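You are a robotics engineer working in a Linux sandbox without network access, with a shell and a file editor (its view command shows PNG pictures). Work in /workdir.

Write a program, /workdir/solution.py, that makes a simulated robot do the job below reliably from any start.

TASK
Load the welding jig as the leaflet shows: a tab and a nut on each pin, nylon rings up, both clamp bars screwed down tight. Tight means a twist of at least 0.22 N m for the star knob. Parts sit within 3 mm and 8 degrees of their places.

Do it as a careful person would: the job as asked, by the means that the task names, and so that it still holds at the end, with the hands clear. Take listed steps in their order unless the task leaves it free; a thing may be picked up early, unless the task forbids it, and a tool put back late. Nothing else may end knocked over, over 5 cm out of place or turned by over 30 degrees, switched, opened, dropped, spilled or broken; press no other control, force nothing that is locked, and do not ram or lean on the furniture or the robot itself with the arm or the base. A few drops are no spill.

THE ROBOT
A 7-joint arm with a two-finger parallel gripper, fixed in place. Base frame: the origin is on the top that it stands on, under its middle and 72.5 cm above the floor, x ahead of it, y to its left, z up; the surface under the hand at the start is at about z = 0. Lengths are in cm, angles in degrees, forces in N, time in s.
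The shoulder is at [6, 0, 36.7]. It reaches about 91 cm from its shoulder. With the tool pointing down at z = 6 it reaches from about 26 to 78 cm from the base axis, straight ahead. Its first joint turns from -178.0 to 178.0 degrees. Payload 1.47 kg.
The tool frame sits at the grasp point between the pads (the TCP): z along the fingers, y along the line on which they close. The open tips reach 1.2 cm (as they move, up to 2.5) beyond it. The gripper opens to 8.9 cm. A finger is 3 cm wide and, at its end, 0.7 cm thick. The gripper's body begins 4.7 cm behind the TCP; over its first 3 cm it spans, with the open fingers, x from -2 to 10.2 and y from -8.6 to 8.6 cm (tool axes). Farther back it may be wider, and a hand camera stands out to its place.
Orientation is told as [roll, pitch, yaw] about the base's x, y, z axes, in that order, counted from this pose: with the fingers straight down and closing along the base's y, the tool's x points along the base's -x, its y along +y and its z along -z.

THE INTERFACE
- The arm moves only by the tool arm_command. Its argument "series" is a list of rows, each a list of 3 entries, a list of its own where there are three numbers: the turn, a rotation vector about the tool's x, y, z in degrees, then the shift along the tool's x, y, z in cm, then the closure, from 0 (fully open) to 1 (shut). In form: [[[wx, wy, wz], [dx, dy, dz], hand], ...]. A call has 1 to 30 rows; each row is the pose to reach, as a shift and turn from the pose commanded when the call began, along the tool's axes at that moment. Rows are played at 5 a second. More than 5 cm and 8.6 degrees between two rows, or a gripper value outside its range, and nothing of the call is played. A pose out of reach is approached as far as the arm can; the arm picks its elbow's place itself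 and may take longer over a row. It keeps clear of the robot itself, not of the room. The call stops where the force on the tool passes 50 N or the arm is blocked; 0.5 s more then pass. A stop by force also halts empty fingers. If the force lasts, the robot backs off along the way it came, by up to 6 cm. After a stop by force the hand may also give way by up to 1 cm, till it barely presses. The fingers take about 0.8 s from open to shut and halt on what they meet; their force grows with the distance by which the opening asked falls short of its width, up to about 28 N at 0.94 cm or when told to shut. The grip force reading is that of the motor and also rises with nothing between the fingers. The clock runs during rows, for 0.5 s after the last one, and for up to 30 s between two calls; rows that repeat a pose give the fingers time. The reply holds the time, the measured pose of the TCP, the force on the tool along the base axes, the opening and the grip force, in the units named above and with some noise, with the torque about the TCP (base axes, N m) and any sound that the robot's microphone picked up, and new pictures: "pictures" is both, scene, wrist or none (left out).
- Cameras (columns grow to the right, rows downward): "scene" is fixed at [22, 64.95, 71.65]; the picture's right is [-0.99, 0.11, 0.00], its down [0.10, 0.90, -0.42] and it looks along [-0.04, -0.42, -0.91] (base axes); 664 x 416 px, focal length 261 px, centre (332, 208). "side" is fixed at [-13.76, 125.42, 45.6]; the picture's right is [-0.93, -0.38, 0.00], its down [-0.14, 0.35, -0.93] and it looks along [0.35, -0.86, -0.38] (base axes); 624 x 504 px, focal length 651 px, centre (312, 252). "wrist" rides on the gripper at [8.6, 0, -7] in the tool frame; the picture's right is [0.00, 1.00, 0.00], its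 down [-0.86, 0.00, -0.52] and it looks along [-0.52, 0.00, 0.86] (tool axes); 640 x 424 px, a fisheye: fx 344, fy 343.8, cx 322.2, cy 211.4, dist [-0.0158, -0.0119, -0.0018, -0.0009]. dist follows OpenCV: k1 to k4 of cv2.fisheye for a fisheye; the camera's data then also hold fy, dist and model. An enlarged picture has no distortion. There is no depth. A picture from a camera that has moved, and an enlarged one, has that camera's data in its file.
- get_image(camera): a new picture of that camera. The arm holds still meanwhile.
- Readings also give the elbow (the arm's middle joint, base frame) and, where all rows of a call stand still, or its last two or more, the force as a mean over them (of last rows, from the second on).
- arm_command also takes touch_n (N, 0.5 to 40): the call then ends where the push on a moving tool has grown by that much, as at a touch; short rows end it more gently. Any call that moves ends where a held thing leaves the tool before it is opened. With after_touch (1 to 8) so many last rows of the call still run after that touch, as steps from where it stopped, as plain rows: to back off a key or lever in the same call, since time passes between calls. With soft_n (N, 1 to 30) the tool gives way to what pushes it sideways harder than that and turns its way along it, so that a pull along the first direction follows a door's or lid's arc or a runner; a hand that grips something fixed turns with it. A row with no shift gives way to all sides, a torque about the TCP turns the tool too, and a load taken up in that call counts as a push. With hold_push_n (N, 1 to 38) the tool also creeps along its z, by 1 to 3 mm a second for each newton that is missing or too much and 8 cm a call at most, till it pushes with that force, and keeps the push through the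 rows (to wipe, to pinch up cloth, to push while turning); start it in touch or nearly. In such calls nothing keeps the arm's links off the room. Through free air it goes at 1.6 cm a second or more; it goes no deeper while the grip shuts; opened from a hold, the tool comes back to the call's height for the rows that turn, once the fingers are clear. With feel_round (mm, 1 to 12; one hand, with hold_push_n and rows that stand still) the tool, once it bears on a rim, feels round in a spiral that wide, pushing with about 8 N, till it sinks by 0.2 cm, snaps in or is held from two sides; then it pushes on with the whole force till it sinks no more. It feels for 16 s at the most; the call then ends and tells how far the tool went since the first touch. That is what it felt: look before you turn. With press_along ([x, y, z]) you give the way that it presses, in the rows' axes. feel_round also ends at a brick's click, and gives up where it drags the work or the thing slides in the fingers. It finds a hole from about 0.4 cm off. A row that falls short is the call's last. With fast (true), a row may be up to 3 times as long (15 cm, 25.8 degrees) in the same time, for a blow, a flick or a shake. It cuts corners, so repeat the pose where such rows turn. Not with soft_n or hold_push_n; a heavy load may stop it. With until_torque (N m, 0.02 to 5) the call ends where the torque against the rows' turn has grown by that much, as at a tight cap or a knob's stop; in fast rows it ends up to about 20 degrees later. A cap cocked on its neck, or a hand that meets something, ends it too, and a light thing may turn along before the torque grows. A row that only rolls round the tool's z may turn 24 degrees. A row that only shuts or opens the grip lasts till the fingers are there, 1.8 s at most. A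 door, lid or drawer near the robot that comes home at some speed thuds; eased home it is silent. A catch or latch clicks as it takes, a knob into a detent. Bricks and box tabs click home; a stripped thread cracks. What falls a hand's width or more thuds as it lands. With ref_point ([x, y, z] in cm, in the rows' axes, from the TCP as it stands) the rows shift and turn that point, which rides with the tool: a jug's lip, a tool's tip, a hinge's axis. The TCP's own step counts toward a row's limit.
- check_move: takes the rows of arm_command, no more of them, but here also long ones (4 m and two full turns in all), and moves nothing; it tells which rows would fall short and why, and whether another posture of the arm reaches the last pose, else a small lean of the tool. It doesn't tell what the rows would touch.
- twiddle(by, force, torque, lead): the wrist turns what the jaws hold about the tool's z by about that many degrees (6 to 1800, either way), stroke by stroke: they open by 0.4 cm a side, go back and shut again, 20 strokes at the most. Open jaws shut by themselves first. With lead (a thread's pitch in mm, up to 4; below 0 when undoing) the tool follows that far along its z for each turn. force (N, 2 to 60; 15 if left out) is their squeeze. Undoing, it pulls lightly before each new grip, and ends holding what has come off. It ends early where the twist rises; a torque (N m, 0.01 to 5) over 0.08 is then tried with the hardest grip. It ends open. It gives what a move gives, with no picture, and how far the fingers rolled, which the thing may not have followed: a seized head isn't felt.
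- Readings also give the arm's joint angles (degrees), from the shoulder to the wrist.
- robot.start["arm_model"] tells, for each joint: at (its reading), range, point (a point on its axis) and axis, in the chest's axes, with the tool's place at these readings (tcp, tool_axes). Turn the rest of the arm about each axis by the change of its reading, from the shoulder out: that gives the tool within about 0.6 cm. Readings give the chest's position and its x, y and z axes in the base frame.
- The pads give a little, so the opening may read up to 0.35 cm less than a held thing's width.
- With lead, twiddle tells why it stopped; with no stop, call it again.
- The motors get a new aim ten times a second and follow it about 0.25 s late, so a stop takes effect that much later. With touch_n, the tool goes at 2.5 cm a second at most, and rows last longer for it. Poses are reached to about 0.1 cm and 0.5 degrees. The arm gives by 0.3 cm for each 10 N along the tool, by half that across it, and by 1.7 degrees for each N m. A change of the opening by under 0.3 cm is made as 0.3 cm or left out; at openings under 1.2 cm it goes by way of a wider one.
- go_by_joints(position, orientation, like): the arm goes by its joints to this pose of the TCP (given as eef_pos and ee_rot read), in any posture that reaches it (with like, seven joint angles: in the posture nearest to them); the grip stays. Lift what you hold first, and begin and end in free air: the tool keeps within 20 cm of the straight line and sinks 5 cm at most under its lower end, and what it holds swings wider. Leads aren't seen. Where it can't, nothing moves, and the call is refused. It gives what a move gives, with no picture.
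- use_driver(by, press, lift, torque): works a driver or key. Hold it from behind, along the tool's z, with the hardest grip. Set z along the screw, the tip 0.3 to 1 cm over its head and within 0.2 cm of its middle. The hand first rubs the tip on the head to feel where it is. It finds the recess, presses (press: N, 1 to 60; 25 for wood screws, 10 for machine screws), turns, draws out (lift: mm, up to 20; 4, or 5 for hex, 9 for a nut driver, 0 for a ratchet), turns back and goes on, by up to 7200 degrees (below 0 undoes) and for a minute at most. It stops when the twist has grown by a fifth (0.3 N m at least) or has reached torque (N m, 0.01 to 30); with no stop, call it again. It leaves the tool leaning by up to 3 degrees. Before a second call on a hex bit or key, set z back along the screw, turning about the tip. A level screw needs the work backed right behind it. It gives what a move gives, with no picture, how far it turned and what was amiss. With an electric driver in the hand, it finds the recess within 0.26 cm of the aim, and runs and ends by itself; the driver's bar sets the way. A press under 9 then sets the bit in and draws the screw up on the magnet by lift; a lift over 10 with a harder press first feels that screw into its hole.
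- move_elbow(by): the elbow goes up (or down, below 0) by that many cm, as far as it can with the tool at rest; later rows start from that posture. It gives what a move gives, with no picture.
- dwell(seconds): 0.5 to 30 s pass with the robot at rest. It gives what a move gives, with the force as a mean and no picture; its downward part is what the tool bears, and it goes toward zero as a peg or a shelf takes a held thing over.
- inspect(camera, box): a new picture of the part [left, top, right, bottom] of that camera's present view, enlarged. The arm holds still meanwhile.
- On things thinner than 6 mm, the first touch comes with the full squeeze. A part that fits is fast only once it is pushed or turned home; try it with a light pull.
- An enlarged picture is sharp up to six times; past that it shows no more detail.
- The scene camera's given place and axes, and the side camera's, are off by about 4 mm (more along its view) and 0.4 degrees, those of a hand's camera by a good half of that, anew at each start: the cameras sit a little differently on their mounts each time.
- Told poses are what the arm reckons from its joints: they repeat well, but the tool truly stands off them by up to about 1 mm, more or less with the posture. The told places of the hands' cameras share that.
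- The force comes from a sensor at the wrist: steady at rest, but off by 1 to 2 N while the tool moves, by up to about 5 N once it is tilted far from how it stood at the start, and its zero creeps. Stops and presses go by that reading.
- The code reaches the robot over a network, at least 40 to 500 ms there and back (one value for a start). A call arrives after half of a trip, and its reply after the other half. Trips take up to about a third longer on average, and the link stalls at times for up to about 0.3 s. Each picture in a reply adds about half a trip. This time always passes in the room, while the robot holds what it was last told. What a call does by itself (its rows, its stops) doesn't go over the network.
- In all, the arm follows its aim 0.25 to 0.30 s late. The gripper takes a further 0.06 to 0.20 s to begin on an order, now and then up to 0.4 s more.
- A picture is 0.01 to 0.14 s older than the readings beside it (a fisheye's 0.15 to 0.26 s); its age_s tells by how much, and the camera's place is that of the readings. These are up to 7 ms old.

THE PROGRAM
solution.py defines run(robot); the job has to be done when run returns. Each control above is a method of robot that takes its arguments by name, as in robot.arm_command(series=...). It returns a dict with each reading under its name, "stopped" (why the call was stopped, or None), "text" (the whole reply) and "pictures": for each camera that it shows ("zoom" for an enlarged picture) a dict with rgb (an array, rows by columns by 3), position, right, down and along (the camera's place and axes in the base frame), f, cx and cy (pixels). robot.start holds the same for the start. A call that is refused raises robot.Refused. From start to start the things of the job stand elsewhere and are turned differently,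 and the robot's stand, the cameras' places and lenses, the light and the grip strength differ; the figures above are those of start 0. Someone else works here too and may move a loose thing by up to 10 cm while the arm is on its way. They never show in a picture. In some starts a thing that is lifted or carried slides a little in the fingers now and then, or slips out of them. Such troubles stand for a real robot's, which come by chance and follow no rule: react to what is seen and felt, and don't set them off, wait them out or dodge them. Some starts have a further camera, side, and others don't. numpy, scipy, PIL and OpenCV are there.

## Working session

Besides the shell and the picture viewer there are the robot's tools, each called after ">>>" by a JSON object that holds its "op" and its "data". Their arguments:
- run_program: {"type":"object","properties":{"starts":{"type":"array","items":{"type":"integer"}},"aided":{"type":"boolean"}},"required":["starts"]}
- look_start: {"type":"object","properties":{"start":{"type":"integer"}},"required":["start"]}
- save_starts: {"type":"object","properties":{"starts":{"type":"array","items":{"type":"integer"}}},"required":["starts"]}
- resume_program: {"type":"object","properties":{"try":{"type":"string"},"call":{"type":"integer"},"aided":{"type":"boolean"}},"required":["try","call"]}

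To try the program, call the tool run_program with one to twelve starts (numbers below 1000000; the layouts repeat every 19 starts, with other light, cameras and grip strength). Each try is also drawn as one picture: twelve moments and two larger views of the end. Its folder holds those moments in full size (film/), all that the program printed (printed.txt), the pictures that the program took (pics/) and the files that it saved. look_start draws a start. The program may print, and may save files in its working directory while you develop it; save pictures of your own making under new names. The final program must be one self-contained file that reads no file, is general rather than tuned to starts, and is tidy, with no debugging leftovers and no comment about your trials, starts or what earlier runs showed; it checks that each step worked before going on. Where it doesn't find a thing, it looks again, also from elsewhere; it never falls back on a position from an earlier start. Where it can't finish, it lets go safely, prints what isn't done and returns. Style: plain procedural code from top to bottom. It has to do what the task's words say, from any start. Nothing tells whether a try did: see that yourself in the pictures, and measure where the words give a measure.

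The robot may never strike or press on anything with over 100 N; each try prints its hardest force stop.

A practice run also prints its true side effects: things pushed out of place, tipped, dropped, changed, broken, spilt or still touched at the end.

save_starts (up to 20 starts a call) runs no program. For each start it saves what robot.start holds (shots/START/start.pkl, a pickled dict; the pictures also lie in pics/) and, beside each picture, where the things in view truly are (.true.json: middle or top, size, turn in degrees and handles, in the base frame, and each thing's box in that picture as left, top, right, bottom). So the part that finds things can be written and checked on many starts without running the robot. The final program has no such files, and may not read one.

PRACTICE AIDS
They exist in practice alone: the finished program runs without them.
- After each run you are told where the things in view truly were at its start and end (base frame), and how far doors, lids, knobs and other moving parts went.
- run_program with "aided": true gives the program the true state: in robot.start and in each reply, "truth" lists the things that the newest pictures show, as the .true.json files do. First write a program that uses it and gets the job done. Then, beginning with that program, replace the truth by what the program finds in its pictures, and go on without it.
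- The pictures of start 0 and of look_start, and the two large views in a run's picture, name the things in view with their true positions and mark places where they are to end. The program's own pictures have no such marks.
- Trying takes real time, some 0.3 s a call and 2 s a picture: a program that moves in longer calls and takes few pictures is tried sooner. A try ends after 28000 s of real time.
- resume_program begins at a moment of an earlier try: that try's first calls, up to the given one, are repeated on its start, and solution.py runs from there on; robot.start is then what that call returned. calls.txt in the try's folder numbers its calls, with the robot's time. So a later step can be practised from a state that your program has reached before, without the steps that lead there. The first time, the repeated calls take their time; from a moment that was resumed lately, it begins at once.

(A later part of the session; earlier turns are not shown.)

```bash
cd /workdir && cat dev/brief.py dev/odd.sh tmp/v.py; ls runs/018_start29 | head -20; sed -n 3100,3200p runs/018_start29/log.txt | cut -c1-220
```

```text
import sys,re
# compact view of a log: python3 dev/brief.py run [from-pattern-count]
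L=open(f'runs/{sys.argv[1]}/log.txt').read().split('\n')
skip=('still_held','fit_part','* view','< travel  => True','> travel','< look_at','plan_grasp')
a=int(sys.argv[2]) if len(sys.argv)>2 else 0; b=int(sys.argv[3]) if len(sys.argv)>3 else len(L)
for i,l in enumerate(L):
    if not a<=i<b or any(s in l for s in skip): continue
    l=re.sub(r' KEY (mean force|joints allow)[^K]*','',l); l=re.sub(r'stopped in row (\d+): the force on the tool changed.*',r'TOUCH\1',l)
    print(i,re.sub(r'^( +)',lambda m:' '*(len(m.group(1))//2),l)[:190])
#!/bin/sh
# unusual events in the logs of a batch
for d in runs/$1_*; do echo "== $d"; grep -n "> lose\|> set_down\|> dislodge\|pick  => False\|put_on_seat  => False\|check_grip  => False\|check_seated.*=> False\|screw_down  => False\|straighten_arm  => False\|seek_part  =>\|blocked\|passed 50\|over 50\|INJECTED" $d/log.txt | sed -E 's/^([0-9]+): */\1 /; s/\| az [-0-9.]+ //g; s/ F \[.*J \[[^]]*\]//' | cut -c1-${W:-70} | head -${N:-14} | tr '\n' ';'; echo; done
exec(open('dev/lib.py').read())
ims=[]; S=int(os.environ.get('S',500))
for i in sys.argv[1:]:
    if '_' in i: run=i; continue
    v=loadp(f'runs/{run}/v{int(i):03d}.pkl'); im=(255*(v['rgb'][...,::-1]/255.)**0.7).astype(np.uint8).copy()
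    h,w=im.shape[:2]; k=S/max(h,w); im=cv2.resize(im,None,fx=k,fy=k,interpolation=cv2.INTER_AREA); o=np.zeros((S,S,3),np.uint8); o[:im.shape[0],:im.shape[1]]=im[:S,:S]
    cv2.putText(o,run[9:]+':'+i,(5,25),0,0.7,(0,255,255),2); ims.append(o)
while len(ims)%3: ims.append(np.zeros((S,S,3),np.uint8))
cv2.imwrite('tmp/a.png',np.vstack([np.hstack(ims[i:i+3]) for i in range(0,len(ims),3)]))
calls.txt
film
film.png
job.pkl
log.txt
pics
printed.txt
solution.py
v001.pkl
v002.pkl
v003.pkl
v004.pkl
v005.pkl
v006.pkl
v007.pkl
v008.pkl
v009.pkl
v010.pkl
v011.pkl
v012.pkl
              . t3837 [48.17 -33.22 10.05 | az -6.7 lean 3.1] w8.87 F [-0.5, 0.9, -0.4] M [-0.16, -0.1, -0.01] J [87, -55, -120, 110, -61, 50, 5]  g0
            < travel  => True 
          < look_at  => True 
          * view311 f944
          > look_at [ 50.83 -33.48   2.  ] 16.40 10 (-110, -80, -50, -30) slanted=True
          < look_at  => False 
          > look_at [ 50.83 -33.48   2.  ] 22.40 10 (-110, -80, -50, -30) slanted=True
            > travel [51.38 -33.06 15.63 | az -146.8 lean 3.0]
              . t3844 [51.42 -33.08 15.60 | az -146.6 lean 3.0] w8.87 F [-0.4, 0.9, -0.6] M [-0.17, -0.08, 0.0] J [108, -39, -138, 102, -35, 53, 134]  g0
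            < travel  => True 
          < look_at  => True 
          * view312 f1351
          - locate knob (view310, view311, view312) [ 50.83 -33.48   2.  ] 2 => () (7.6s)
        < search_spot  => () (8.2s)
        > search_spot knob [ 26.65 -41.55   0.  ] 11
          > look_at [ 26.65 -41.55   2.  ] 27.20 10 (0, 20, -20) slanted=True
            > travel [27.02 -42.41 20.15 | az -63.6 lean 3.0]
              . t3856 [27.04 -42.40 20.18 | az -63.5 lean 3.1] w8.87 F [-0.6, 0.8, -0.6] M [-0.14, -0.12, 0.0] J [48, -26, -109, 127, -35, 45, 25]  g0
            < travel  => True 
          < look_at  => True 
          * view313 f473
          > look_at [ 26.65 -41.55   2.  ] 27.20 10 (110, 80, 50, 30) slanted=True
            > travel [27.33 -40.92 20.15 | az 46.4 lean 3.0]
              . t3862 [27.35 -40.95 20.17 | az 46.5 lean 3.0] w8.87 F [-0.7, 0.7, -0.5] M [-0.12, -0.13, -0.01] J [41, -48, -96, 123, -53, 63, -72]  g0
            < travel  => True 
          < look_at  => True 
          * view314 f473
          > look_at [ 26.65 -41.55   2.  ] 27.20 10 (-110, -80, -50, -30) slanted=True
            > travel [25.72 -41.60 20.15 | az -173.6 lean 3.0]
              . t3868 [26.20 -41.44 20.25 | az -107.6 lean 2.8] w8.87 F [-0.6, 0.6, -0.3] M [-0.12, -0.11, 0.01] J [53, -17, -115, 129, -26, 43, 63]  g0
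              . t3872 [25.74 -41.59 20.11 | az -173.7 lean 3.0] w8.87 F [-0.5, 0.8, -0.4] M [-0.16, -0.1, 0.01] J [64, -15, -126, 127, -21, 46, 125]  g0
            < travel  => True 
          < look_at  => True 
          * view315 f470
          - locate knob (view313, view314, view315) [ 26.65 -41.55   2.  ] 11 => () (12.8s)
        < search_spot  => () (13.2s)
      < seek_part  => False (430.5s)
    < lose  => None (430.5s)
    - still_held  => False (430.5s)
  < put_on_seat  => False (430.6s)
  > pick <knob [32.23 -17.26 1.35 | az -2.2 lean 0.0]> [26.52 22.45 6.85 | az -89.9 lean 0.0]
    > straighten_arm 
      . t3892 [26.98 -36.35 36.00 | az -60.1 lean 0.3] w8.87 F [-0.6, 0.7, -0.3] M [-0.14, -0.12, 0.01] J [75, 14, -139, 122, 9, 68, -8]  g0
      . t3894 [26.28 -36.04 29.70 | az -60.7 lean 8.8] w8.87 F [-0.3, 0.7, -0.1] M [-0.14, -0.08, 0.01] J [39, 9, -103, 122, 8, 68, -7]  g0
      . t3895 [26.67 -35.49 27.95 | az -59.9 lean 11.7] w8.87 F [-0.7, 1.0, -0.4] M [-0.17, -0.14, -0.01] J [7, 1, -68, 122, 4, 68, -3]  g0
      . t3897 [27.20 -35.77 30.97 | az -59.5 lean 8.3] w8.87 F [-0.6, 0.9, -0.4] M [-0.15, -0.12, -0.02] J [-27, -4, -33, 123, 2, 67, -1]  g0
      . t3899 [27.01 -36.35 35.96 | az -59.8 lean 0.1] w8.87 F [-0.4, 0.6, -0.6] M [-0.12, -0.09, 0.0] J [-58, -10, -1, 122, 0, 67, 0]  g0
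    < straighten_arm  => True 
    - plan_grasp <knob [32.23 -17.26 1.35 | az -2.2 lean 0.0]> [26.52 22.45 6.85 | az -89.9 lean 0.0] => {tool: [32.23 -17.26 3.58 | az -32.2 lean 0.0], cost: 0.12, width: 3.60, grip: [0.00 -0.00 2.23 | az -30.0 lean 0.0
    > travel [32.23 -17.26 7.58 | az -32.2 lean 0.0] ([32.23 -17.26 3.58 | az -32.2 lean 0.0], [32.23 -17.26 3.58 | az -32.2 lean 0.0], [32.23 -17.26 7.58 | az -32.2 lean 0.0])
      . t3904 [32.23 -17.37 7.51 | az -32.4 lean 0.1] w5.21 F [-0.4, 0.7, -0.5] M [-0.14, -0.08, 0.0] J [-42, 10, 6, 159, -7, 9, 4]  g0
    < travel  => True 
    * view316 f1088
    - fit_part view316 knob ([32.23 -17.26 1.35 | az -32.2 lean 0.0], [32.23 -17.26 1.35 | az -27.2 lean 0.0], [32.23 -17.26 1.35 | az -22.2 lean 0.0], [32.23 -17.26 1.35 | az -17.2 lean 0.0], [32.23 -17.26 1.35 | az -12
    - look_again <knob [32.23 -17.26 1.35 | az -2.2 lean 0.0]> => True 
    - plan_grasp <knob [32.17 -17.24 1.35 | az -2.3 lean 0.0]> [26.52 22.45 6.85 | az -89.9 lean 0.0] => {tool: [32.17 -17.24 3.58 | az -32.3 lean 0.0], cost: 0.07, width: 3.60, grip: [0.00 -0.00 2.23 | az -30.0 lean 0.0
    . t3907 [32.16 -17.32 7.52 | az -32.4 lean 0.2] w5.21 F [-0.4, 0.6, -0.4] M [-0.12, -0.08, 0.01] J [-42, 10, 6, 160, -7, 9, 4]  g0
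    . t3909 [32.29 -17.28 5.49 | az -32.4 lean 0.2] w5.21 F [-0.4, 0.7, -0.3] M [-0.13, -0.09, 0.0] J [-39, 15, 3, 159, -10, 5, 6]  g0
    . t3911 [32.09 -17.24 3.61 | az -32.4 lean 0.4] w5.21 F [-0.3, 0.6, 0.0] M [-0.14, -0.09, 0.0] J [-37, 20, 1, 157, -11, 2, 7]  g0
    . t3913 [32.09 -17.25 3.62 | az -32.4 lean 0.4] w3.55 F [-0.5, 0.7, -0.1] M [-0.14, -0.12, 0.0] J [-37, 20, 1, 157, -11, 2, 7]  g28
    . t3915 [32.10 -17.30 7.66 | az -32.4 lean 0.1] w3.55 F [-0.4, 0.6, -0.6] M [-0.12, -0.09, 0.0] J [-42, 9, 6, 160, -7, 10, 4]  g28
    - still_held  => True 
  < pick  => True 
  > put_on_seat [26.52 22.45 6.85 | az -89.9 lean 0.0]
    > travel [26.50 22.37 10.82 | az 40.0 lean 0.4] ([26.50 22.37 9.12 | az 40.0 lean 0.4])
      . t3922 [27.66 22.34 12.08 | az 39.5 lean 2.1] w2.64 F [15.9, -16.4, 29.7] M [-0.83, -0.72, 0.08] J [1, -2, 46, 161, 0, 19, 7]  g27
    < travel  => False 
    . t3924 [27.63 22.35 12.11 | az 39.5 lean 2.1] w2.60 F [14.9, -16.3, 31.1] M [-0.85, -0.7, 0.09] J [1, -3, 46, 161, 0, 19, 7]  g28
    - still_held  => True 
  < put_on_seat  => False 
  > set_down [26.52 22.45 6.85 | az -89.9 lean 0.0]
    - plan_grasp <knob [36.97 21.47 1.35 | az 64.8 lean 0.0]> [26.52 22.45 6.85 | az -89.9 lean 0.0] 50 => {tool: [36.97 21.47 3.58 | az 34.8 lean 0.0], cost: 0.49, width: 3.60, grip: [0.00 -0.00 2.23 | az -30.0 lean 0.0
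    - plan_set_down [26.52 22.45 6.85 | az -89.9 lean 0.0] => [36.94 21.38 3.61 | az 34.7 lean 0.0] 
    > travel [36.94 21.38 7.61 | az 34.7 lean 0.0] ([36.94 21.38 3.61 | az 34.7 lean 0.0])
      . t3926 [27.75 22.58 12.63 | az 39.7 lean 2.0] w1.88 F [-2.2, -2.4, 15.5] M [-0.12, 0.03, 0.02] J [1, -4, 46, 161, 2, 21, 6] stopped in row 4: the force on the tool passed its limit at 59 N (the readings are from a
    < travel  => False 
    . t3927 [27.77 22.60 12.62 | az 39.6 lean 1.7] w1.88 F [-1.9, -2.5, 15.6] M [-0.14, -0.01, 0.01] J [1, -3, 46, 161, 3, 21, 5]  g28
    - still_held  => True 
  < set_down  => False 
  > set_down [26.52 22.45 6.85 | az -89.9 lean 0.0]
    - plan_grasp <knob [36.97 21.47 1.35 | az 64.8 lean 0.0]> [26.52 22.45 6.85 | az -89.9 lean 0.0] 50 => {tool: [36.97 21.47 3.58 | az 34.8 lean 0.0], cost: 0.48, width: 3.60, grip: [0.00 -0.00 2.23 | az -30.0 lean 0.0
    - plan_set_down [26.52 22.45 6.85 | az -89.9 lean 0.0] => [36.94 21.38 3.61 | az 34.7 lean 0.0] 
    > travel [36.94 21.38 7.61 | az 34.7 lean 0.0] ([36.94 21.38 3.61 | az 34.7 lean 0.0])
      . t3930 [30.13 22.11 10.72 | az 38.2 lean 0.9] w1.41 F [1.1, 1.3, 0.8] M [-0.16, -0.09, -0.01] J [-2, 5, 42, 157, -14, 18, 15] stopped in row 6: the force on the tool passed its limit at 107 N (the readings are fro
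    < travel  => False 
    . t3931 [30.08 22.06 10.73 | az 38.1 lean 0.9] w1.41 F [0.7, 1.6, 1.2] M [-0.14, -0.08, -0.02] J [-2, 5, 42, 158, -14, 18, 15]  g28
    - still_held  => True 
  < set_down  => False 
  > set_down [26.52 22.45 6.85 | az -89.9 lean 0.0]
    - plan_grasp <knob [36.97 21.47 1.35 | az 64.8 lean 0.0]> [26.52 22.45 6.85 | az -89.9 lean 0.0] 50 => {tool: [36.97 21.47 3.58 | az 34.8 lean 0.0], cost: 0.31, width: 3.60, grip: [0.00 -0.00 2.23 | az -30.0 lean 0.0
    - plan_set_down [26.52 22.45 6.85 | az -89.9 lean 0.0] => [36.94 21.38 3.61 | az 34.7 lean 0.0] 
    > travel [36.94 21.38 7.61 | az 34.7 lean 0.0] ([36.94 21.38 3.61 | az 34.7 lean 0.0])
      . t3934 [36.91 21.36 7.59 | az 34.9 lean 0.3] w1.41 F [-0.5, 0.7, -0.5] M [-0.14, -0.1, 0.0] J [1, 19, 27, 146, -31, 18, 23]  g28
    < travel  => True 
    - still_held  => True 
    . t3936 [36.93 21.30 5.09 | az 34.9 lean 0.3] w1.41 F [-0.3, 0.8, -0.5] M [-0.16, -0.07, -0.01] J [6, 24, 21, 145, -37, 14, 28]  g28
    . t3938 [36.92 21.32 4.93 | az 34.9 lean 0.3] w1.41 F [-0.6, 1.0, 0.0] M [-0.15, -0.08, 0.0] J [6, 24, 21, 144, -38, 14, 28] stopped in row 4: the force on the tool changed by as much as was asked; the commanded pose
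    - still_held  => True 
    . t3940 [36.92 21.32 4.93 | az 34.9 lean 0.3] w2.89 F [-0.4, 0.9, -0.4] M [-0.17, -0.09, 0.0] J [6, 24, 21, 144, -38, 14, 28]  g0
    . t3941 [36.96 21.25 8.88 | az 34.9 lean 0.3] w2.89 F [-0.4, 0.9, -0.4] M [-0.17, -0.09, -0.01] J [-1, 17, 31, 147, -27, 20, 19]  g0
  < set_down  => True 
```

```bash
cd /workdir && grep -n "INJECTED\|> fill\|< fill\|> lose\|seek_part  =>\|> put_on_seat" runs/018_start29/log.txt | tail -20 | cut -c1-200; python3 dev/brief.py 018_start29 2180 2330 | grep -v look_at | head -90; cat runs/018_start29/printed.txt
```

```text
2278:  > put_on_seat [26.55 5.45 4.10 | az -89.9 lean 0.0]
2301:< fill  => <bar [26.51 5.51 4.13 | az -89.9 lean 0.7]> (64.8s)
2302:> fill knob [26.52 22.45 6.85 | az -89.9 lean 0.0]
2319:  > put_on_seat [26.52 22.45 6.85 | az -89.9 lean 0.0]
2324:      INJECTED DROP knob [-8.5   2.07  8.57]
2327:    > lose <knob [40.91 -14.54 1.35 | az 32.4 lean 0.0]> [26.54 22.45  8.57]
3136:      < seek_part  => False (430.5s)
3163:  > put_on_seat [26.52 22.45 6.85 | az -89.9 lean 0.0]
3209:    > lose <knob [36.96 21.40 1.35 | az 65.0 lean 0.0]> [36.96 21.4   1.35]
3815:      < seek_part  => False (338.9s)
4047:  < seek_part  => True (108.1s)
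4059:    > lose <knob [11.22 19.17 1.12 | az 27.4 lean 55.1]> [11.22 19.17  1.12]
4316:      < seek_part  => True (108.6s)
4335:  > put_on_seat [26.52 22.45 6.85 | az -89.9 lean 0.0]
4349:  > put_on_seat [26.52 22.45 6.85 | az -89.9 lean 0.0]
4363:  > put_on_seat [26.52 22.45 6.85 | az -89.9 lean 0.0]
4393:< fill  => <knob [26.52 22.47 6.90 | az -83.6 lean 1.0]> (1087.8s)
4394:> fill knob [26.55 5.45 6.85 | az -89.9 lean 0.0]
5081:  < seek_part  => False (325.0s)
5082:< fill  => None (325.0s)
2180    . t2635 [26.58 4.02 10.93 | az -90.4 lean 9.5] w1.81 F [-0.7, 0.8, -2.9] M [-0.1, -0.17, -0.01] J [15, -17, -8, 181, 25, 16, 74]  g28
2181    . t2637 [26.52 5.75 10.96 | az -89.9 lean 9.5] w2.68 F [-0.9, 0.8, -0.8] M [-0.12, -0.17, -0.01] J [22, -17, -9, 181, 24, 15, 79]  g0
2182    . t2639 [26.52 5.75 10.96 | az -89.9 lean 9.5] w0.00 F [-0.9, 0.8, -0.8] M [-0.11, -0.17, -0.01] J [22, -17, -9, 180, 24, 15, 79]  g23
2183    INJECTED DROP bar [8.46 2.05 8.52]
2184   < travel  => False 
2185   . t2641 [26.52 5.75 10.96 | az -89.9 lean 9.5] w0.00 F [-0.9, 0.7, -0.9] M [-0.09, -0.17, -0.02] J [22, -17, -9, 180, 24, 15, 79]  g23
2186   > lose <bar [28.20 -32.53 0.70 | az 82.6 lean 0.0]> [26.54  5.49  8.52]
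2187    > seek_part bar [26.54  5.49  0.  ]
2188     > search_spot bar [26.54  5.49  0.  ] 4
2191        . t2646 [26.79 5.49 12.45 | az 15.1 lean 9.0] w8.83 F [-0.5, 1.0, -1.1] M [-0.17, -0.1, 0.03] J [26, -16, -14, 172, -7, 32, 4]  g0
2197        . t2652 [27.68 4.01 12.25 | az 125.0 lean 3.1] w8.83 F [-0.9, 0.9, -1.1] M [-0.14, -0.17, 0.0] J [38, -23, -42, 176, -30, 25, -98]  g0
2203        . t2659 [26.97 6.32 12.21 | az -29.1 lean 2.9] w8.83 F [-1.0, 0.7, -0.9] M [-0.12, -0.17, 0.0] J [20, -21, -5, 180, -12, 19, 55]  g0
2204        . t2662 [26.65 7.37 12.20 | az -95.0 lean 3.0] w8.83 F [-0.8, 0.6, -1.1] M [-0.12, -0.15, 0.01] J [12, -19, 12, 178, 4, 22, 114]  g0
2208      - locate bar (view201, view202, view203) [26.54  5.49  2.  ] 4 => () (19.2s)
2209     < search_spot  => () (20.0s)
2210     > search_spot bar [26.54  5.49  0.  ] 11
2213        . t2687 [27.43 5.70 20.13 | az 14.9 lean 2.9] w8.83 F [-0.9, 0.6, -1.0] M [-0.11, -0.17, -0.01] J [29, -48, -19, 176, -19, 48, 13]  g0
2219        . t2693 [26.05 6.26 20.18 | az 125.1 lean 3.1] w8.83 F [-0.8, 0.8, -1.0] M [-0.13, -0.15, 0.0] J [49, -57, -43, 173, -37, 61, -82]  g0
2225        . t2699 [26.36 5.10 20.16 | az -29.2 lean 2.9] w8.83 F [-0.7, 0.9, -0.8] M [-0.15, -0.15, 0.0] J [19, -50, -5, 178, -8, 50, 50]  g0
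2226        . t2702 [26.42 4.59 20.17 | az -94.9 lean 2.9] w8.83 F [-0.7, 0.8, -0.8] M [-0.13, -0.13, 0.0] J [7, -47, 9, 175, 5, 51, 105]  g0
2230      - locate bar (view204, view205, view206) [26.54  5.49  2.  ] 11 => ((0.53, [25.14 -5.52 1.86 | az 56.9 lean 9.0]), (0.53, [25.14 -5.52 1.86 | az 56.9 lean 9.0]), (0.53, [25.14 -5.52 1.8
2231     < search_spot  => ((0.53, [25.14 -5.52 1.86 | az 56.9 lean 9.0]), (0.53, [25.14 -5.52 1.86 | az 56.9 lean 9.0]), (0.53, [25.14 -5.52 1.86 | az 56.9 lean 9.1]), (0.53, [25.14 -5.52 1.86 |
2232     > search_spot bar [25.14 -5.52  1.86] 2
2235        . t2737 [24.23 -5.36 10.35 | az -16.1 lean 9.1] w8.83 F [-0.6, 1.1, -0.8] M [-0.18, -0.12, 0.03] J [23, -19, -52, 175, -34, 30, 22]  g0
2241        . t2743 [25.33 -8.23 10.04 | az 93.9 lean 2.9] w8.83 F [-0.9, 1.0, -0.6] M [-0.16, -0.17, 0.0] J [30, -28, -78, 174, -63, 29, -79]  g0
2247        . t2750 [26.25 -4.83 10.00 | az -60.1 lean 3.0] w8.83 F [-0.7, 0.6, -0.7] M [-0.11, -0.13, 0.0] J [5, -14, -33, 179, -45, 13, 77]  g0
2248        . t2753 [26.67 -3.30 10.01 | az -126.1 lean 3.0] w8.83 F [-0.8, 0.8, -0.9] M [-0.13, -0.14, 0.01] J [5, -13, -21, 178, -27, 16, 137]  g0
2252      - locate bar (view207, view208, view209) [25.14 -5.52  2.  ] 2 => ((0.83, [24.06 -7.09 1.56 | az 56.9 lean 10.0]), (0.82, [24.06 -7.09 1.56 | az 56.9 lean 10.0]), (0.82, [24.06 -7.09 1.
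2253     < search_spot  => ((0.83, [24.06 -7.09 1.56 | az 56.9 lean 10.0]), (0.82, [24.06 -7.09 1.56 | az 56.9 lean 10.0]), (0.82, [24.06 -7.09 1.56 | az 56.9 lean 10.0]), (0.82, [24.06 -7.09 1.5
2254    < seek_part  => True (59.4s)
2255   < lose  => None (59.4s)
2257  < put_on_seat  => False (59.6s)
2258  > pick <bar [24.06 -7.09 1.58 | az 56.9 lean 10.0]> [26.55 5.45 4.10 | az -89.9 lean 0.0]
2259   ! check 1 would fall short: row 1 (row 1: the arm would meet the robot's body; short by 6.0 cm and 141.0 degrees; another posture of the arm reaches the last pose)
2260   ! check 1 would fall short: row 1 (row 1: joint 4, 7 at its end (1 is at the shoulder); short by 4.1 cm and 140.0 degrees; another posture of the arm reaches the last pose)
2263    . t2766 [24.53 -6.74 8.45 | az 29.8 lean 17.0] w3.36 F [-0.2, 1.0, -1.0] M [-0.18, -0.02, 0.05] J [56, -5, -75, 169, -29, 30, -19]  g0
2264    . t2769 [24.14 -7.33 8.17 | az 59.5 lean 20.7] w3.36 F [-0.1, 0.7, -1.3] M [-0.17, 0.0, 0.03] J [56, -3, -71, 170, -45, 29, -29]  g0
2268   - look_again <bar [24.06 -7.09 1.58 | az 56.9 lean 10.0]> => True 
2270   . t2774 [24.15 -7.33 8.18 | az 59.4 lean 20.7] w3.36 F [-0.2, 0.7, -1.2] M [-0.16, -0.02, 0.03] J [56, -3, -71, 170, -45, 29, -29]  g0
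2271   . t2776 [24.18 -7.37 6.20 | az 59.5 lean 20.7] w3.36 F [-0.2, 0.8, -1.2] M [-0.18, -0.01, 0.04] J [54, 11, -61, 171, -20, 17, -45]  g0
2272   . t2778 [24.14 -7.35 4.26 | az 59.5 lean 20.7] w3.36 F [-0.4, 0.8, -1.4] M [-0.18, -0.02, 0.03] J [41, 18, -45, 170, -12, 10, -49]  g0
2273   . t2780 [24.11 -7.35 4.25 | az 59.9 lean 20.7] w1.81 F [-0.6, 0.9, -1.3] M [-0.21, -0.04, 0.04] J [41, 18, -45, 170, -13, 10, -49]  g28
2274   . t2783 [24.16 -7.38 8.26 | az 59.6 lean 20.4] w1.81 F [-0.4, 1.0, -3.4] M [-0.21, -0.03, 0.04] J [64, -6, -81, 169, -49, 31, -27]  g28
2276  < pick  => True (2.7s)
2277  > put_on_seat [26.55 5.45 4.10 | az -89.9 lean 0.0]
2279    . t2787 [26.49 5.66 10.59 | az 90.3 lean 28.4] w1.81 F [-0.6, 0.4, -3.1] M [-0.14, -0.09, 0.02] J [81, -4, -49, 166, -43, 41, -19]  g28
2283   - check_grip  => True 
2284    grip change [-0.1  -0.11  0.04] [ 0.07  0.11 -0.2 ]
2286   - jig_correction [26.55 5.45 4.10 | az -89.9 lean 0.0] => [-0.01 -0.04 0.01 | az 0.0 lean 0.0] 
2287   > lower_on_seat [26.51 5.41 4.11 | az 90.1 lean 0.0]
2288    > home_in [26.57 5.73 6.77 | az 90.2 lean 28.9] (3.40, 3.10, 2.85)
2289     . t2790 [26.54 5.74 10.19 | az 90.1 lean 28.7] w1.81 F [-0.6, 0.4, -3.2] M [-0.15, -0.09, 0.03] J [81, -2, -49, 165, -43, 40, -18]  g28
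2290     . t2791 [26.58 5.73 9.85 | az 90.3 lean 29.1] w1.81 F [-0.7, 0.3, -3.4] M [-0.14, -0.09, 0.03] J [82, 0, -49, 165, -41, 39, -19]  g28
2291     . t2792 [26.56 5.70 9.69 | az 90.3 lean 29.1] w1.81 F [-0.6, 0.4, -3.2] M [-0.15, -0.08, 0.02] J [82, 0, -49, 165, -41, 38, -19]  g28
2292    < home_in  => 0.03 
2293    . t2799 [26.57 5.75 6.82 | az 90.3 lean 28.4] w1.81 F [-0.6, 0.5, -3.3] M [-0.17, -0.08, 0.01] J [84, 12, -49, 165, -32, 26, -24] TOUCH27
2294   < lower_on_seat  => 0.05 
2295   . t2801 [26.56 5.74 6.82 | az 90.3 lean 28.4] w2.49 F [-0.7, 0.5, -1.3] M [-0.17, -0.09, 0.03] J [84, 12, -49, 165, -32, 26, -24]  g0
2296   . t2803 [26.57 5.77 11.82 | az 90.3 lean 28.4] w2.49 F [-0.8, 0.4, -1.4] M [-0.17, -0.1, 0.03] J [84, -10, -53, 165, -45, 47, -18]  g0
2297  < put_on_seat  => True 
2299  - check_seated <bar [26.51 5.44 4.15 | az 90.1 lean 0.5]> [26.55 5.45 4.10 | az -89.9 lean 0.0] => True 
2300 < fill  => <bar [26.51 5.51 4.13 | az -89.9 lean 0.7]> (64.8s)
2301 > fill knob [26.52 22.45 6.85 | az -89.9 lean 0.0]
2302  > pick <knob [40.96 -14.55 1.35 | az 32.1 lean 0.0]> [26.52 22.45 6.85 | az -89.9 lean 0.0]
2305    . t2809 [40.85 -14.62 7.56 | az -13.1 lean 0.2] w5.17 F [-0.9, 1.0, -0.8] M [-0.15, -0.15, 0.0] J [26, 25, -42, 144, 46, 22, -43]  g0
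2309   - look_again <knob [40.96 -14.55 1.35 | az 32.1 lean 0.0]> => True 
2311   . t2811 [40.77 -14.52 7.58 | az -12.6 lean 0.2] w5.17 F [-0.8, 1.0, -0.9] M [-0.15, -0.15, -0.01] J [26, 24, -42, 144, 46, 22, -43]  g0
2312   . t2813 [40.85 -14.59 5.61 | az -12.6 lean 0.2] w5.17 F [-0.8, 0.5, -0.6] M [-0.1, -0.14, 0.0] J [22, 28, -36, 143, 51, 20, -48]  g0
2313   . t2815 [40.93 -14.49 3.57 | az -12.7 lean 0.2] w5.17 F [-0.9, 0.8, -0.7] M [-0.14, -0.17, 0.0] J [18, 32, -31, 141, 56, 19, -51]  g0
2314   . t2816 [40.94 -14.49 3.56 | az -12.7 lean 0.2] w3.51 F [-1.0, 0.9, -0.5] M [-0.14, -0.17, 0.01] J [18, 32, -31, 140, 56, 19, -51]  g27
2315   . t2819 [40.92 -14.54 7.56 | az -12.7 lean 0.2] w3.51 F [-0.9, 0.9, -1.2] M [-0.15, -0.16, -0.01] J [25, 24, -41, 144, 45, 23, -42]  g27
2317  < pick  => True 
2318  > put_on_seat [26.52 22.45 6.85 | az -89.9 lean 0.0]
2320    . t2826 [26.49 22.53 10.78 | az 44.8 lean 0.3] w3.51 F [-0.9, 0.7, -1.2] M [-0.12, -0.16, 0.0] J [83, 0, -35, 162, 1, 17, 1]  g28
2321    . t2828 [26.51 22.51 10.78 | az 44.8 lean 0.3] w4.41 F [-0.8, 0.8, -1.0] M [-0.13, -0.15, -0.01] J [83, 0, -35, 162, 1, 17, 1]  g0
2322    . t2830 [26.51 22.51 10.78 | az 44.8 lean 0.3] w0.00 F [-0.8, 0.8, -0.9] M [-0.14, -0.15, 0.0] J [83, 0, -35, 162, 1, 17, 1]  g22
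2323    INJECTED DROP knob [-8.5   2.07  8.57]
2324   < travel  => False 
2325   . t2831 [26.51 22.51 10.78 | az 44.8 lean 0.3] w0.00 F [-0.9, 0.8, -0.9] M [-0.14, -0.16, 0.0] J [83, 0, -35, 162, 1, 17, 1]  g23
2326   > lose <knob [40.91 -14.54 1.35 | az 32.4 lean 0.0]> [26.54 22.45  8.57]
2327    > seek_part knob [26.54 22.45  0.  ]
2328     > search_spot knob [26.54 22.45  0.  ] 4
Not done: the knob at 8.5 cm along the jig isn't in place.
clock 6362.0 views 537
```

```bash
cd /workdir && sed -n 2328,2400p runs/018_start29/log.txt | grep "view\|locate" | cut -c1-300; grep -n "INJECTED\|< fill\|> lose\|seek_part  =>\|dislodge\|set_down  =>" runs/018_start25/log.txt | tail -22 | cut -c1-160
```

```text
          * view215 f728
          * view216 f729
          * view217 f729
          - locate knob (view215, view216, view217) [26.54 22.45  2.  ] 4 => ((0.23, [26.50 22.63 6.11 | az 29.9 lean 13.3]), (0.21, [26.37 22.41 4.28 | az 90.9 lean 4.9]), (0.21, [26.37 22.41 4.28 | az 31.0 lean 4.9]), (0.18, [26.52 22.32 4.97 | az 76.1 lean 1.2]), (0.18, [26.52 22.32 4.97 | az 16.
          * view218 f943
          * view219 f946
          * view220 f944
          - locate knob (view218, view219, view220) [26.5  22.63  2.  ] 2 => ((0.18, [26.24 22.27 4.29 | az 26.7 lean 9.9]), (0.18, [26.24 22.27 4.29 | az 26.7 lean 9.9]), (0.18, [26.63 22.62 4.66 | az 72.8 lean 7.4]), (0.18, [26.63 22.62 4.66 | az 13.0 lean 7.4]), (0.18, [26.63 22.62 4.66 | az 13.0
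          * view221 f470
          * view222 f473
          * view223 f473
          - locate knob (view221, view222, view223) [26.54 22.45  2.  ] 11 => ((0.57, [26.51 22.40 6.86 | az 32.9 lean 4.3]), (0.57, [26.51 22.40 6.86 | az 93.0 lean 4.2]), (0.57, [26.51 22.40 6.86 | az 32.9 lean 4.2]), (0.57, [26.51 22.40 6.86 | az 32.8 lean 4.2]), (0.57, [26.51 22.40 6.86 | az 32.
687:      < seek_part  => True (30.4s)
735:< fill  => <nut [32.46 -1.91 3.91 | az -134.6 lean 0.3]> (35.0s)
758:      INJECTED DROP bar [-8.47  2.06  7.92]
761:    > lose <bar [33.78 -18.43 0.70 | az 27.6 lean 0.0]> [48.74 11.44  7.92]
807:      < seek_part  => True (17.5s)
811:< fill  => <bar [48.79 11.38 4.10 | az 44.7 lean 0.0]> (18.0s)
834:      INJECTED DROP bar [11.75  3.92  7.52]
837:    > lose <bar [18.62 -21.22 0.70 | az 42.8 lean 0.0]> [35.79 -4.2   7.52]
884:      < seek_part  => True (7.3s)
944:< fill  => <bar [36.77 -0.59 4.09 | az -134.9 lean 0.4]> (17.8s)
954:    > lose <knob [38.95 -6.76 1.35 | az 36.5 lean 0.0]> [38.95 -6.76  1.35]
1056:      < seek_part  => True (23.1s)
1081:      INJECTED DROP knob [15.29 13.88  5.11]
1084:    > lose <knob [42.45 -14.28 1.32 | az 13.3 lean 0.0]> [ 40.36 -13.74   5.11]
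1130:      < seek_part  => True (25.7s)
1133:  < set_down  => False (27.1s)
1183:< fill  => <knob [48.78 11.41 7.00 | az -94.3 lean 0.9]> (74.9s)
1206:      INJECTED DROP knob [8.51 1.98 8.54]
1209:    > lose <knob [27.05 -27.94 1.35 | az 16.9 lean 0.0]> [36.71 -0.55  8.54]
1897:      < seek_part  => False (381.5s)
2554:  < seek_part  => False (387.5s)
2555:< fill  => None (769.7s)
```

```bash
cd /workdir && sed -n 2400,2460p runs/018_start29/log.txt | grep "view\|locate" | cut -c1-300; S=400 python3 tmp/v.py 018_start29 215 216 217 221 224 225; sed -n 1209,1500p runs/018_start25/log.txt | grep "locate" | cut -c1-220; tail -3 runs/018_start25/calls.txt
```

```text
          * view224 f611
          * view225 f616
          * view226 f617
          - locate knob (view224, view225, view226) [24.46 25.94  2.  ] 6 => ((0.62, [26.51 22.46 6.84 | az 33.1 lean 2.2]), (0.33, [26.44 22.61 7.13 | az 32.7 lean 15.8]), (0.33, [26.44 22.61 7.13 | az 32.5 lean 15.8]), (0.19, [27.12 21.91 7.36 | az -148.4 lean 26.9]), (0.17, [27.12 22.09 6.90 | az
          * view227 f609
          * view228 f617
          * view229 f617
          - locate knob (view227, view228, view229) [24.48 13.94  2.  ] 6 => ((0.23, [24.70 11.00 3.85 | az 176.5 lean 106.4]), (0.00, [24.73 9.94 1.80 | az 40.0 lean 0.0])) (13.2s)
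          * view230 f944
          * view231 f944
          * view232 f946
          - locate knob (view230, view231, view232) [24.7 11.   2. ] 2 => ((0.16, [25.81 12.68 4.32 | az 7.6 lean 70.9]), (0.16, [25.81 12.68 4.32 | az 7.6 lean 70.9]), (0.13, [23.26 12.85 3.81 | az 8.4 lean 73.3]), (0.13, [23.26 12.85 3.81 | az 8.4 lean 73.3]), (0.13, [23.94 12.79 4.56 | az 1.4 lea
          - locate knob (view123, view124, view125) [36.71 -0.55  2.  ] 4 => () (12.0s)
          - locate knob (view126, view127, view128) [36.71 -0.55  2.  ] 11 => ((0.11, [28.26 -3.16 2.64 | az -53.9 lean 87.0])) (16.6s)
          - locate knob (view129, view130, view131) [32.84 -1.62  2.  ] 6 => () (12.4s)
          - locate knob (view132, view133, view134) [41.31  6.88  2.  ] 6 => ((0.11, [34.99 1.42 3.93 | az -38.2 lean 72.7])) (12.8s)
          - locate knob (view135, view136, view137) [48.   10.79  2.  ] 11 => ((0.19, [37.94 5.08 2.81 | az 125.6 lean 88.5]), (0.13, [48.59 11.08 4.79 | az 18.9 lean 13.3]), (0.10, [39.56 5.10 4.29 | az 133.7 lean 85.5]
          - locate knob (view138, view139, view140) [ 25.42 -11.89   2.  ] 11 => ((0.14, [14.63 -4.70 6.41 | az 99.4 lean 90.8]), (0.13, [14.71 -3.11 6.43 | az 106.2 lean 88.5]), (0.12, [14.70 -7.89 4.90 | az -91.6 lean 
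          - locate knob (view141, view142, view143) [25.37 10.74  2.  ] 11 => ((0.22, [15.70 18.83 1.25 | az 102.4 lean 76.6]), (0.11, [14.21 2.35 1.41 | az -100.1 lean 98.0]), (0.11, [15.65 2.78 6.97 | az -79.5 lean 91.
          - locate knob (view144, view145, view146) [ 48.05 -11.83   2.  ] 11 => ((0.25, [54.77 -9.37 6.83 | az 38.7 lean 97.8]), (0.17, [44.94 -17.77 6.66 | az 11.6 lean 67.2]), (0.11, [37.86 -2.89 4.20 | az 38.8 lean 8
          - locate knob (view147, view148, view149) [54.77 -9.37  2.  ] 2 => () (12.4s)
          - locate knob (view150, view151, view152) [49.77 15.39  2.  ] 6 => ((0.18, [44.80 11.98 3.49 | az 130.7 lean 101.8]), (0.17, [44.50 12.28 3.18 | az 133.2 lean 97.1]), (0.17, [44.50 12.28 3.18 | az 133.2 lean 97
          - locate knob (view153, view154, view155) [36.66 22.08  2.  ] 11 => () (17.7s)
          - locate knob (view156, view157, view158) [59.33 -0.49  2.  ] 11 => ((0.26, [55.89 -8.54 6.62 | az 43.4 lean 101.4]), (0.23, [58.40 -6.86 7.51 | az 20.2 lean 101.8]), (0.17, [48.93 10.40 3.71 | az 39.4 lean 88.
1151 2834.0 s arm_command
1152 2834.2 s inspect
1153 2855.3 s arm_command
```

View /workdir/tmp/a.png

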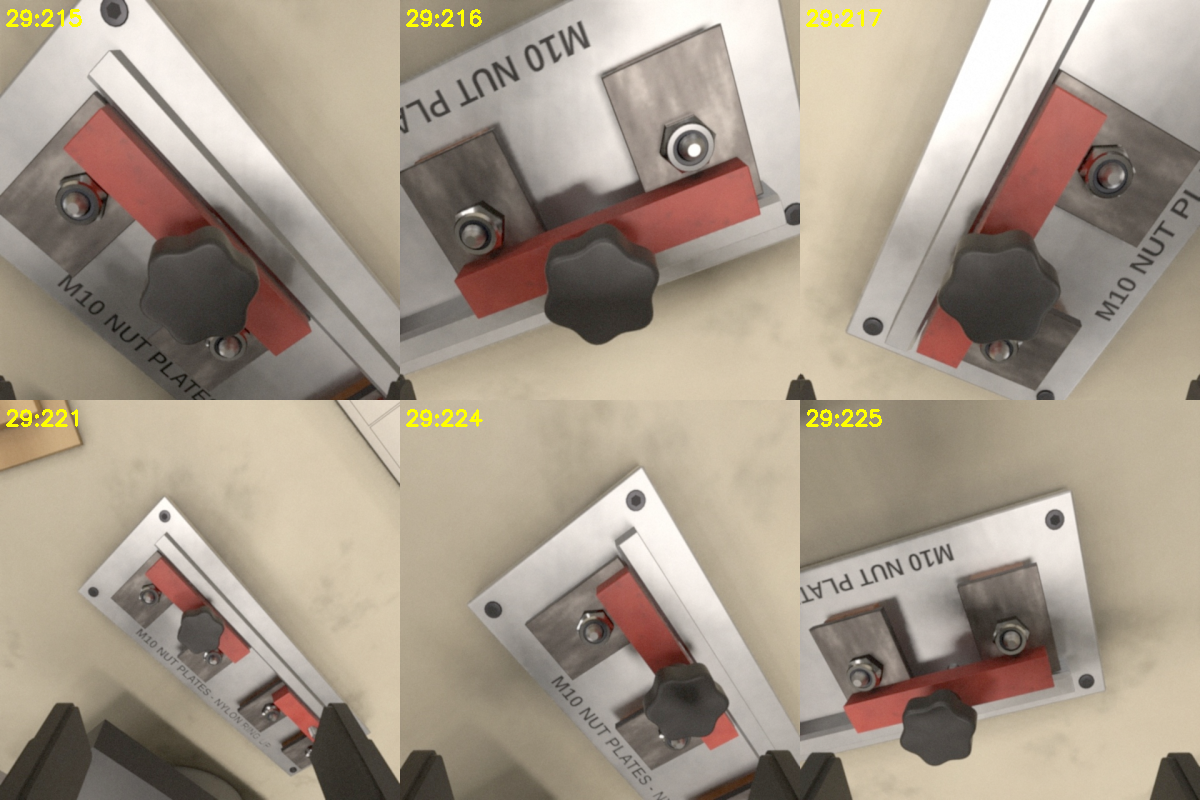

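```bash
cd /workdir && for s in 26 27 28; do echo == $s; cat runs/018_start$s/printed.txt; echo; grep -n "INJECTED\|< fill\|seek_part  =>\|> dislodge\|set_down  =>\|pick  => False" runs/018_start$s/log.txt | sed -E 's/^([0-9]+): */\1 /' | cut -c1-70 | tail -32 | tr '\n' ';'; echo; done; S=400 python3 tmp/v.py 018_start25 141 142 143
```

```text
== 26
Not done: the nut at 12.5 cm along the jig isn't in place.
clock 7594.8 views 675

1933 < pick  => False (9.2s);1934 > dislodge <nut [35.86 -45.46 2.50 | az 130.0 lean 70.9]>;2101 < seek_part  => True (39.1s);2106 < pick  => False (11.2s);2109 < pick  => False (10.5s);2112 < pick  => False (10.1s);2113 > dislodge <nut [35.94 -45.55 2.50 | az 132.1 lean 71.0]>;4115 < seek_part  => False (782.7s);5522 < seek_part  => True (568.6s);5531 < pick  => False (9.9s);5534 < pick  => False (9.4s);5537 < pick  => False (9.5s);5538 > dislodge <nut [21.86 -51.77 0.64 | az -149.4 lean 105.2]>;5625 < seek_part  => True (18.4s);5630 < pick  => False (9.8s);5633 < pick  => False (9.6s);5636 < pick  => False (9.7s);5637 > dislodge <nut [26.68 -46.95 1.71 | az -149.8 lean 103.4]>;5689 < seek_part  => True (17.5s);5694 < pick  => False (10.0s);5697 < pick  => False (9.8s);5700 < pick  => False (9.9s);5701 > dislodge <nut [26.44 -47.10 2.15 | az -159.2 lean 104.0]>;5782 < seek_part  => True (16.8s);5787 < pick  => False (10.5s);5790 < pick  => False (10.7s);5793 < pick  => False (10.6s);5794 > dislodge <nut [26.02 -47.22 0.89 | az -154.3 lean 106.8]>;5903 < seek_part  => True (22.8s);5908 < pick  => False (10.9s);5911 < pick  => False (10.7s);5912 < fill  => None (1781.9s);
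== 27
Not done: the tab at 12.5 cm along the jig isn't in place.
clock 2155.9 views 182

475 < pick  => False (1.8s);478 < pick  => False (1.9s);479 > dislodge <tab [22.28 -7.40 1.90 | az 0.3 lean 0.0]>;826 < seek_part  => True (218.1s);831 < pick  => False (2.0s);834 < pick  => False (2.0s);837 < pick  => False (1.9s);838 > dislodge <tab [46.46 -3.36 3.26 | az 81.5 lean 73.8]>;894 < seek_part  => True (31.0s);905 < pick  => False (1.6s);908 < pick  => False (1.3s);911 < pick  => False (1.4s);912 > dislodge <tab [46.84 -2.23 4.21 | az 64.5 lean 74.1]>;979 < seek_part  => True (46.8s);984 < pick  => False (1.7s);987 < pick  => False (1.7s);990 < pick  => False (1.8s);991 > dislodge <tab [46.53 -3.54 3.10 | az 84.1 lean 73.7]>;1139 < seek_part  => True (94.0s);1165 < pick  => False (2.9s);1173 < pick  => False (3.1s);1181 < pick  => False (3.6s);1182 > dislodge <tab [46.55 -0.57 7.80 | az 92.3 lean 71.0]>;1509 < seek_part  => True (192.9s);1526 < pick  => False (2.6s);1534 < pick  => False (2.9s);1549 < pick  => False (4.8s);1550 > dislodge <tab [45.19 -12.54 3.43 | az 89.0 lean 77.8]>;1643 < seek_part  => True (56.5s);1648 < pick  => False (1.9s);1651 < pick  => False (2.0s);1652 < fill  => None (726.2s);
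== 28
Not done: the nut at 4.5 cm along the jig isn't in place.
clock 4504.3 views 348

2145 < set_down  => True (23.1s);2221 < seek_part  => True (21.8s);2223 < set_down  => True (22.7s);2299 < seek_part  => True (22.2s);2301 < set_down  => True (23.0s);2377 < seek_part  => True (23.1s);2379 < set_down  => True (24.1s);2456 < seek_part  => True (22.1s);2458 < set_down  => True (23.3s);2534 < seek_part  => True (20.5s);2536 < set_down  => True (21.4s);2611 < seek_part  => True (21.8s);2613 < set_down  => True (22.9s);2689 < seek_part  => True (17.5s);2691 < set_down  => True (18.5s);2767 < seek_part  => True (16.7s);2769 < set_down  => True (17.3s);2845 < seek_part  => True (16.1s);2847 < set_down  => True (16.8s);2924 < seek_part  => True (17.0s);2926 < set_down  => True (17.7s);3002 < seek_part  => True (16.3s);3004 < set_down  => True (17.0s);3080 < seek_part  => True (15.6s);3082 < set_down  => True (16.3s);3159 < seek_part  => True (17.8s);3161 < set_down  => True (18.6s);3238 < seek_part  => True (18.4s);3240 < set_down  => True (19.2s);3317 < seek_part  => True (18.3s);3319 < set_down  => True (19.0s);3320 < fill  => None (754.2s);
```

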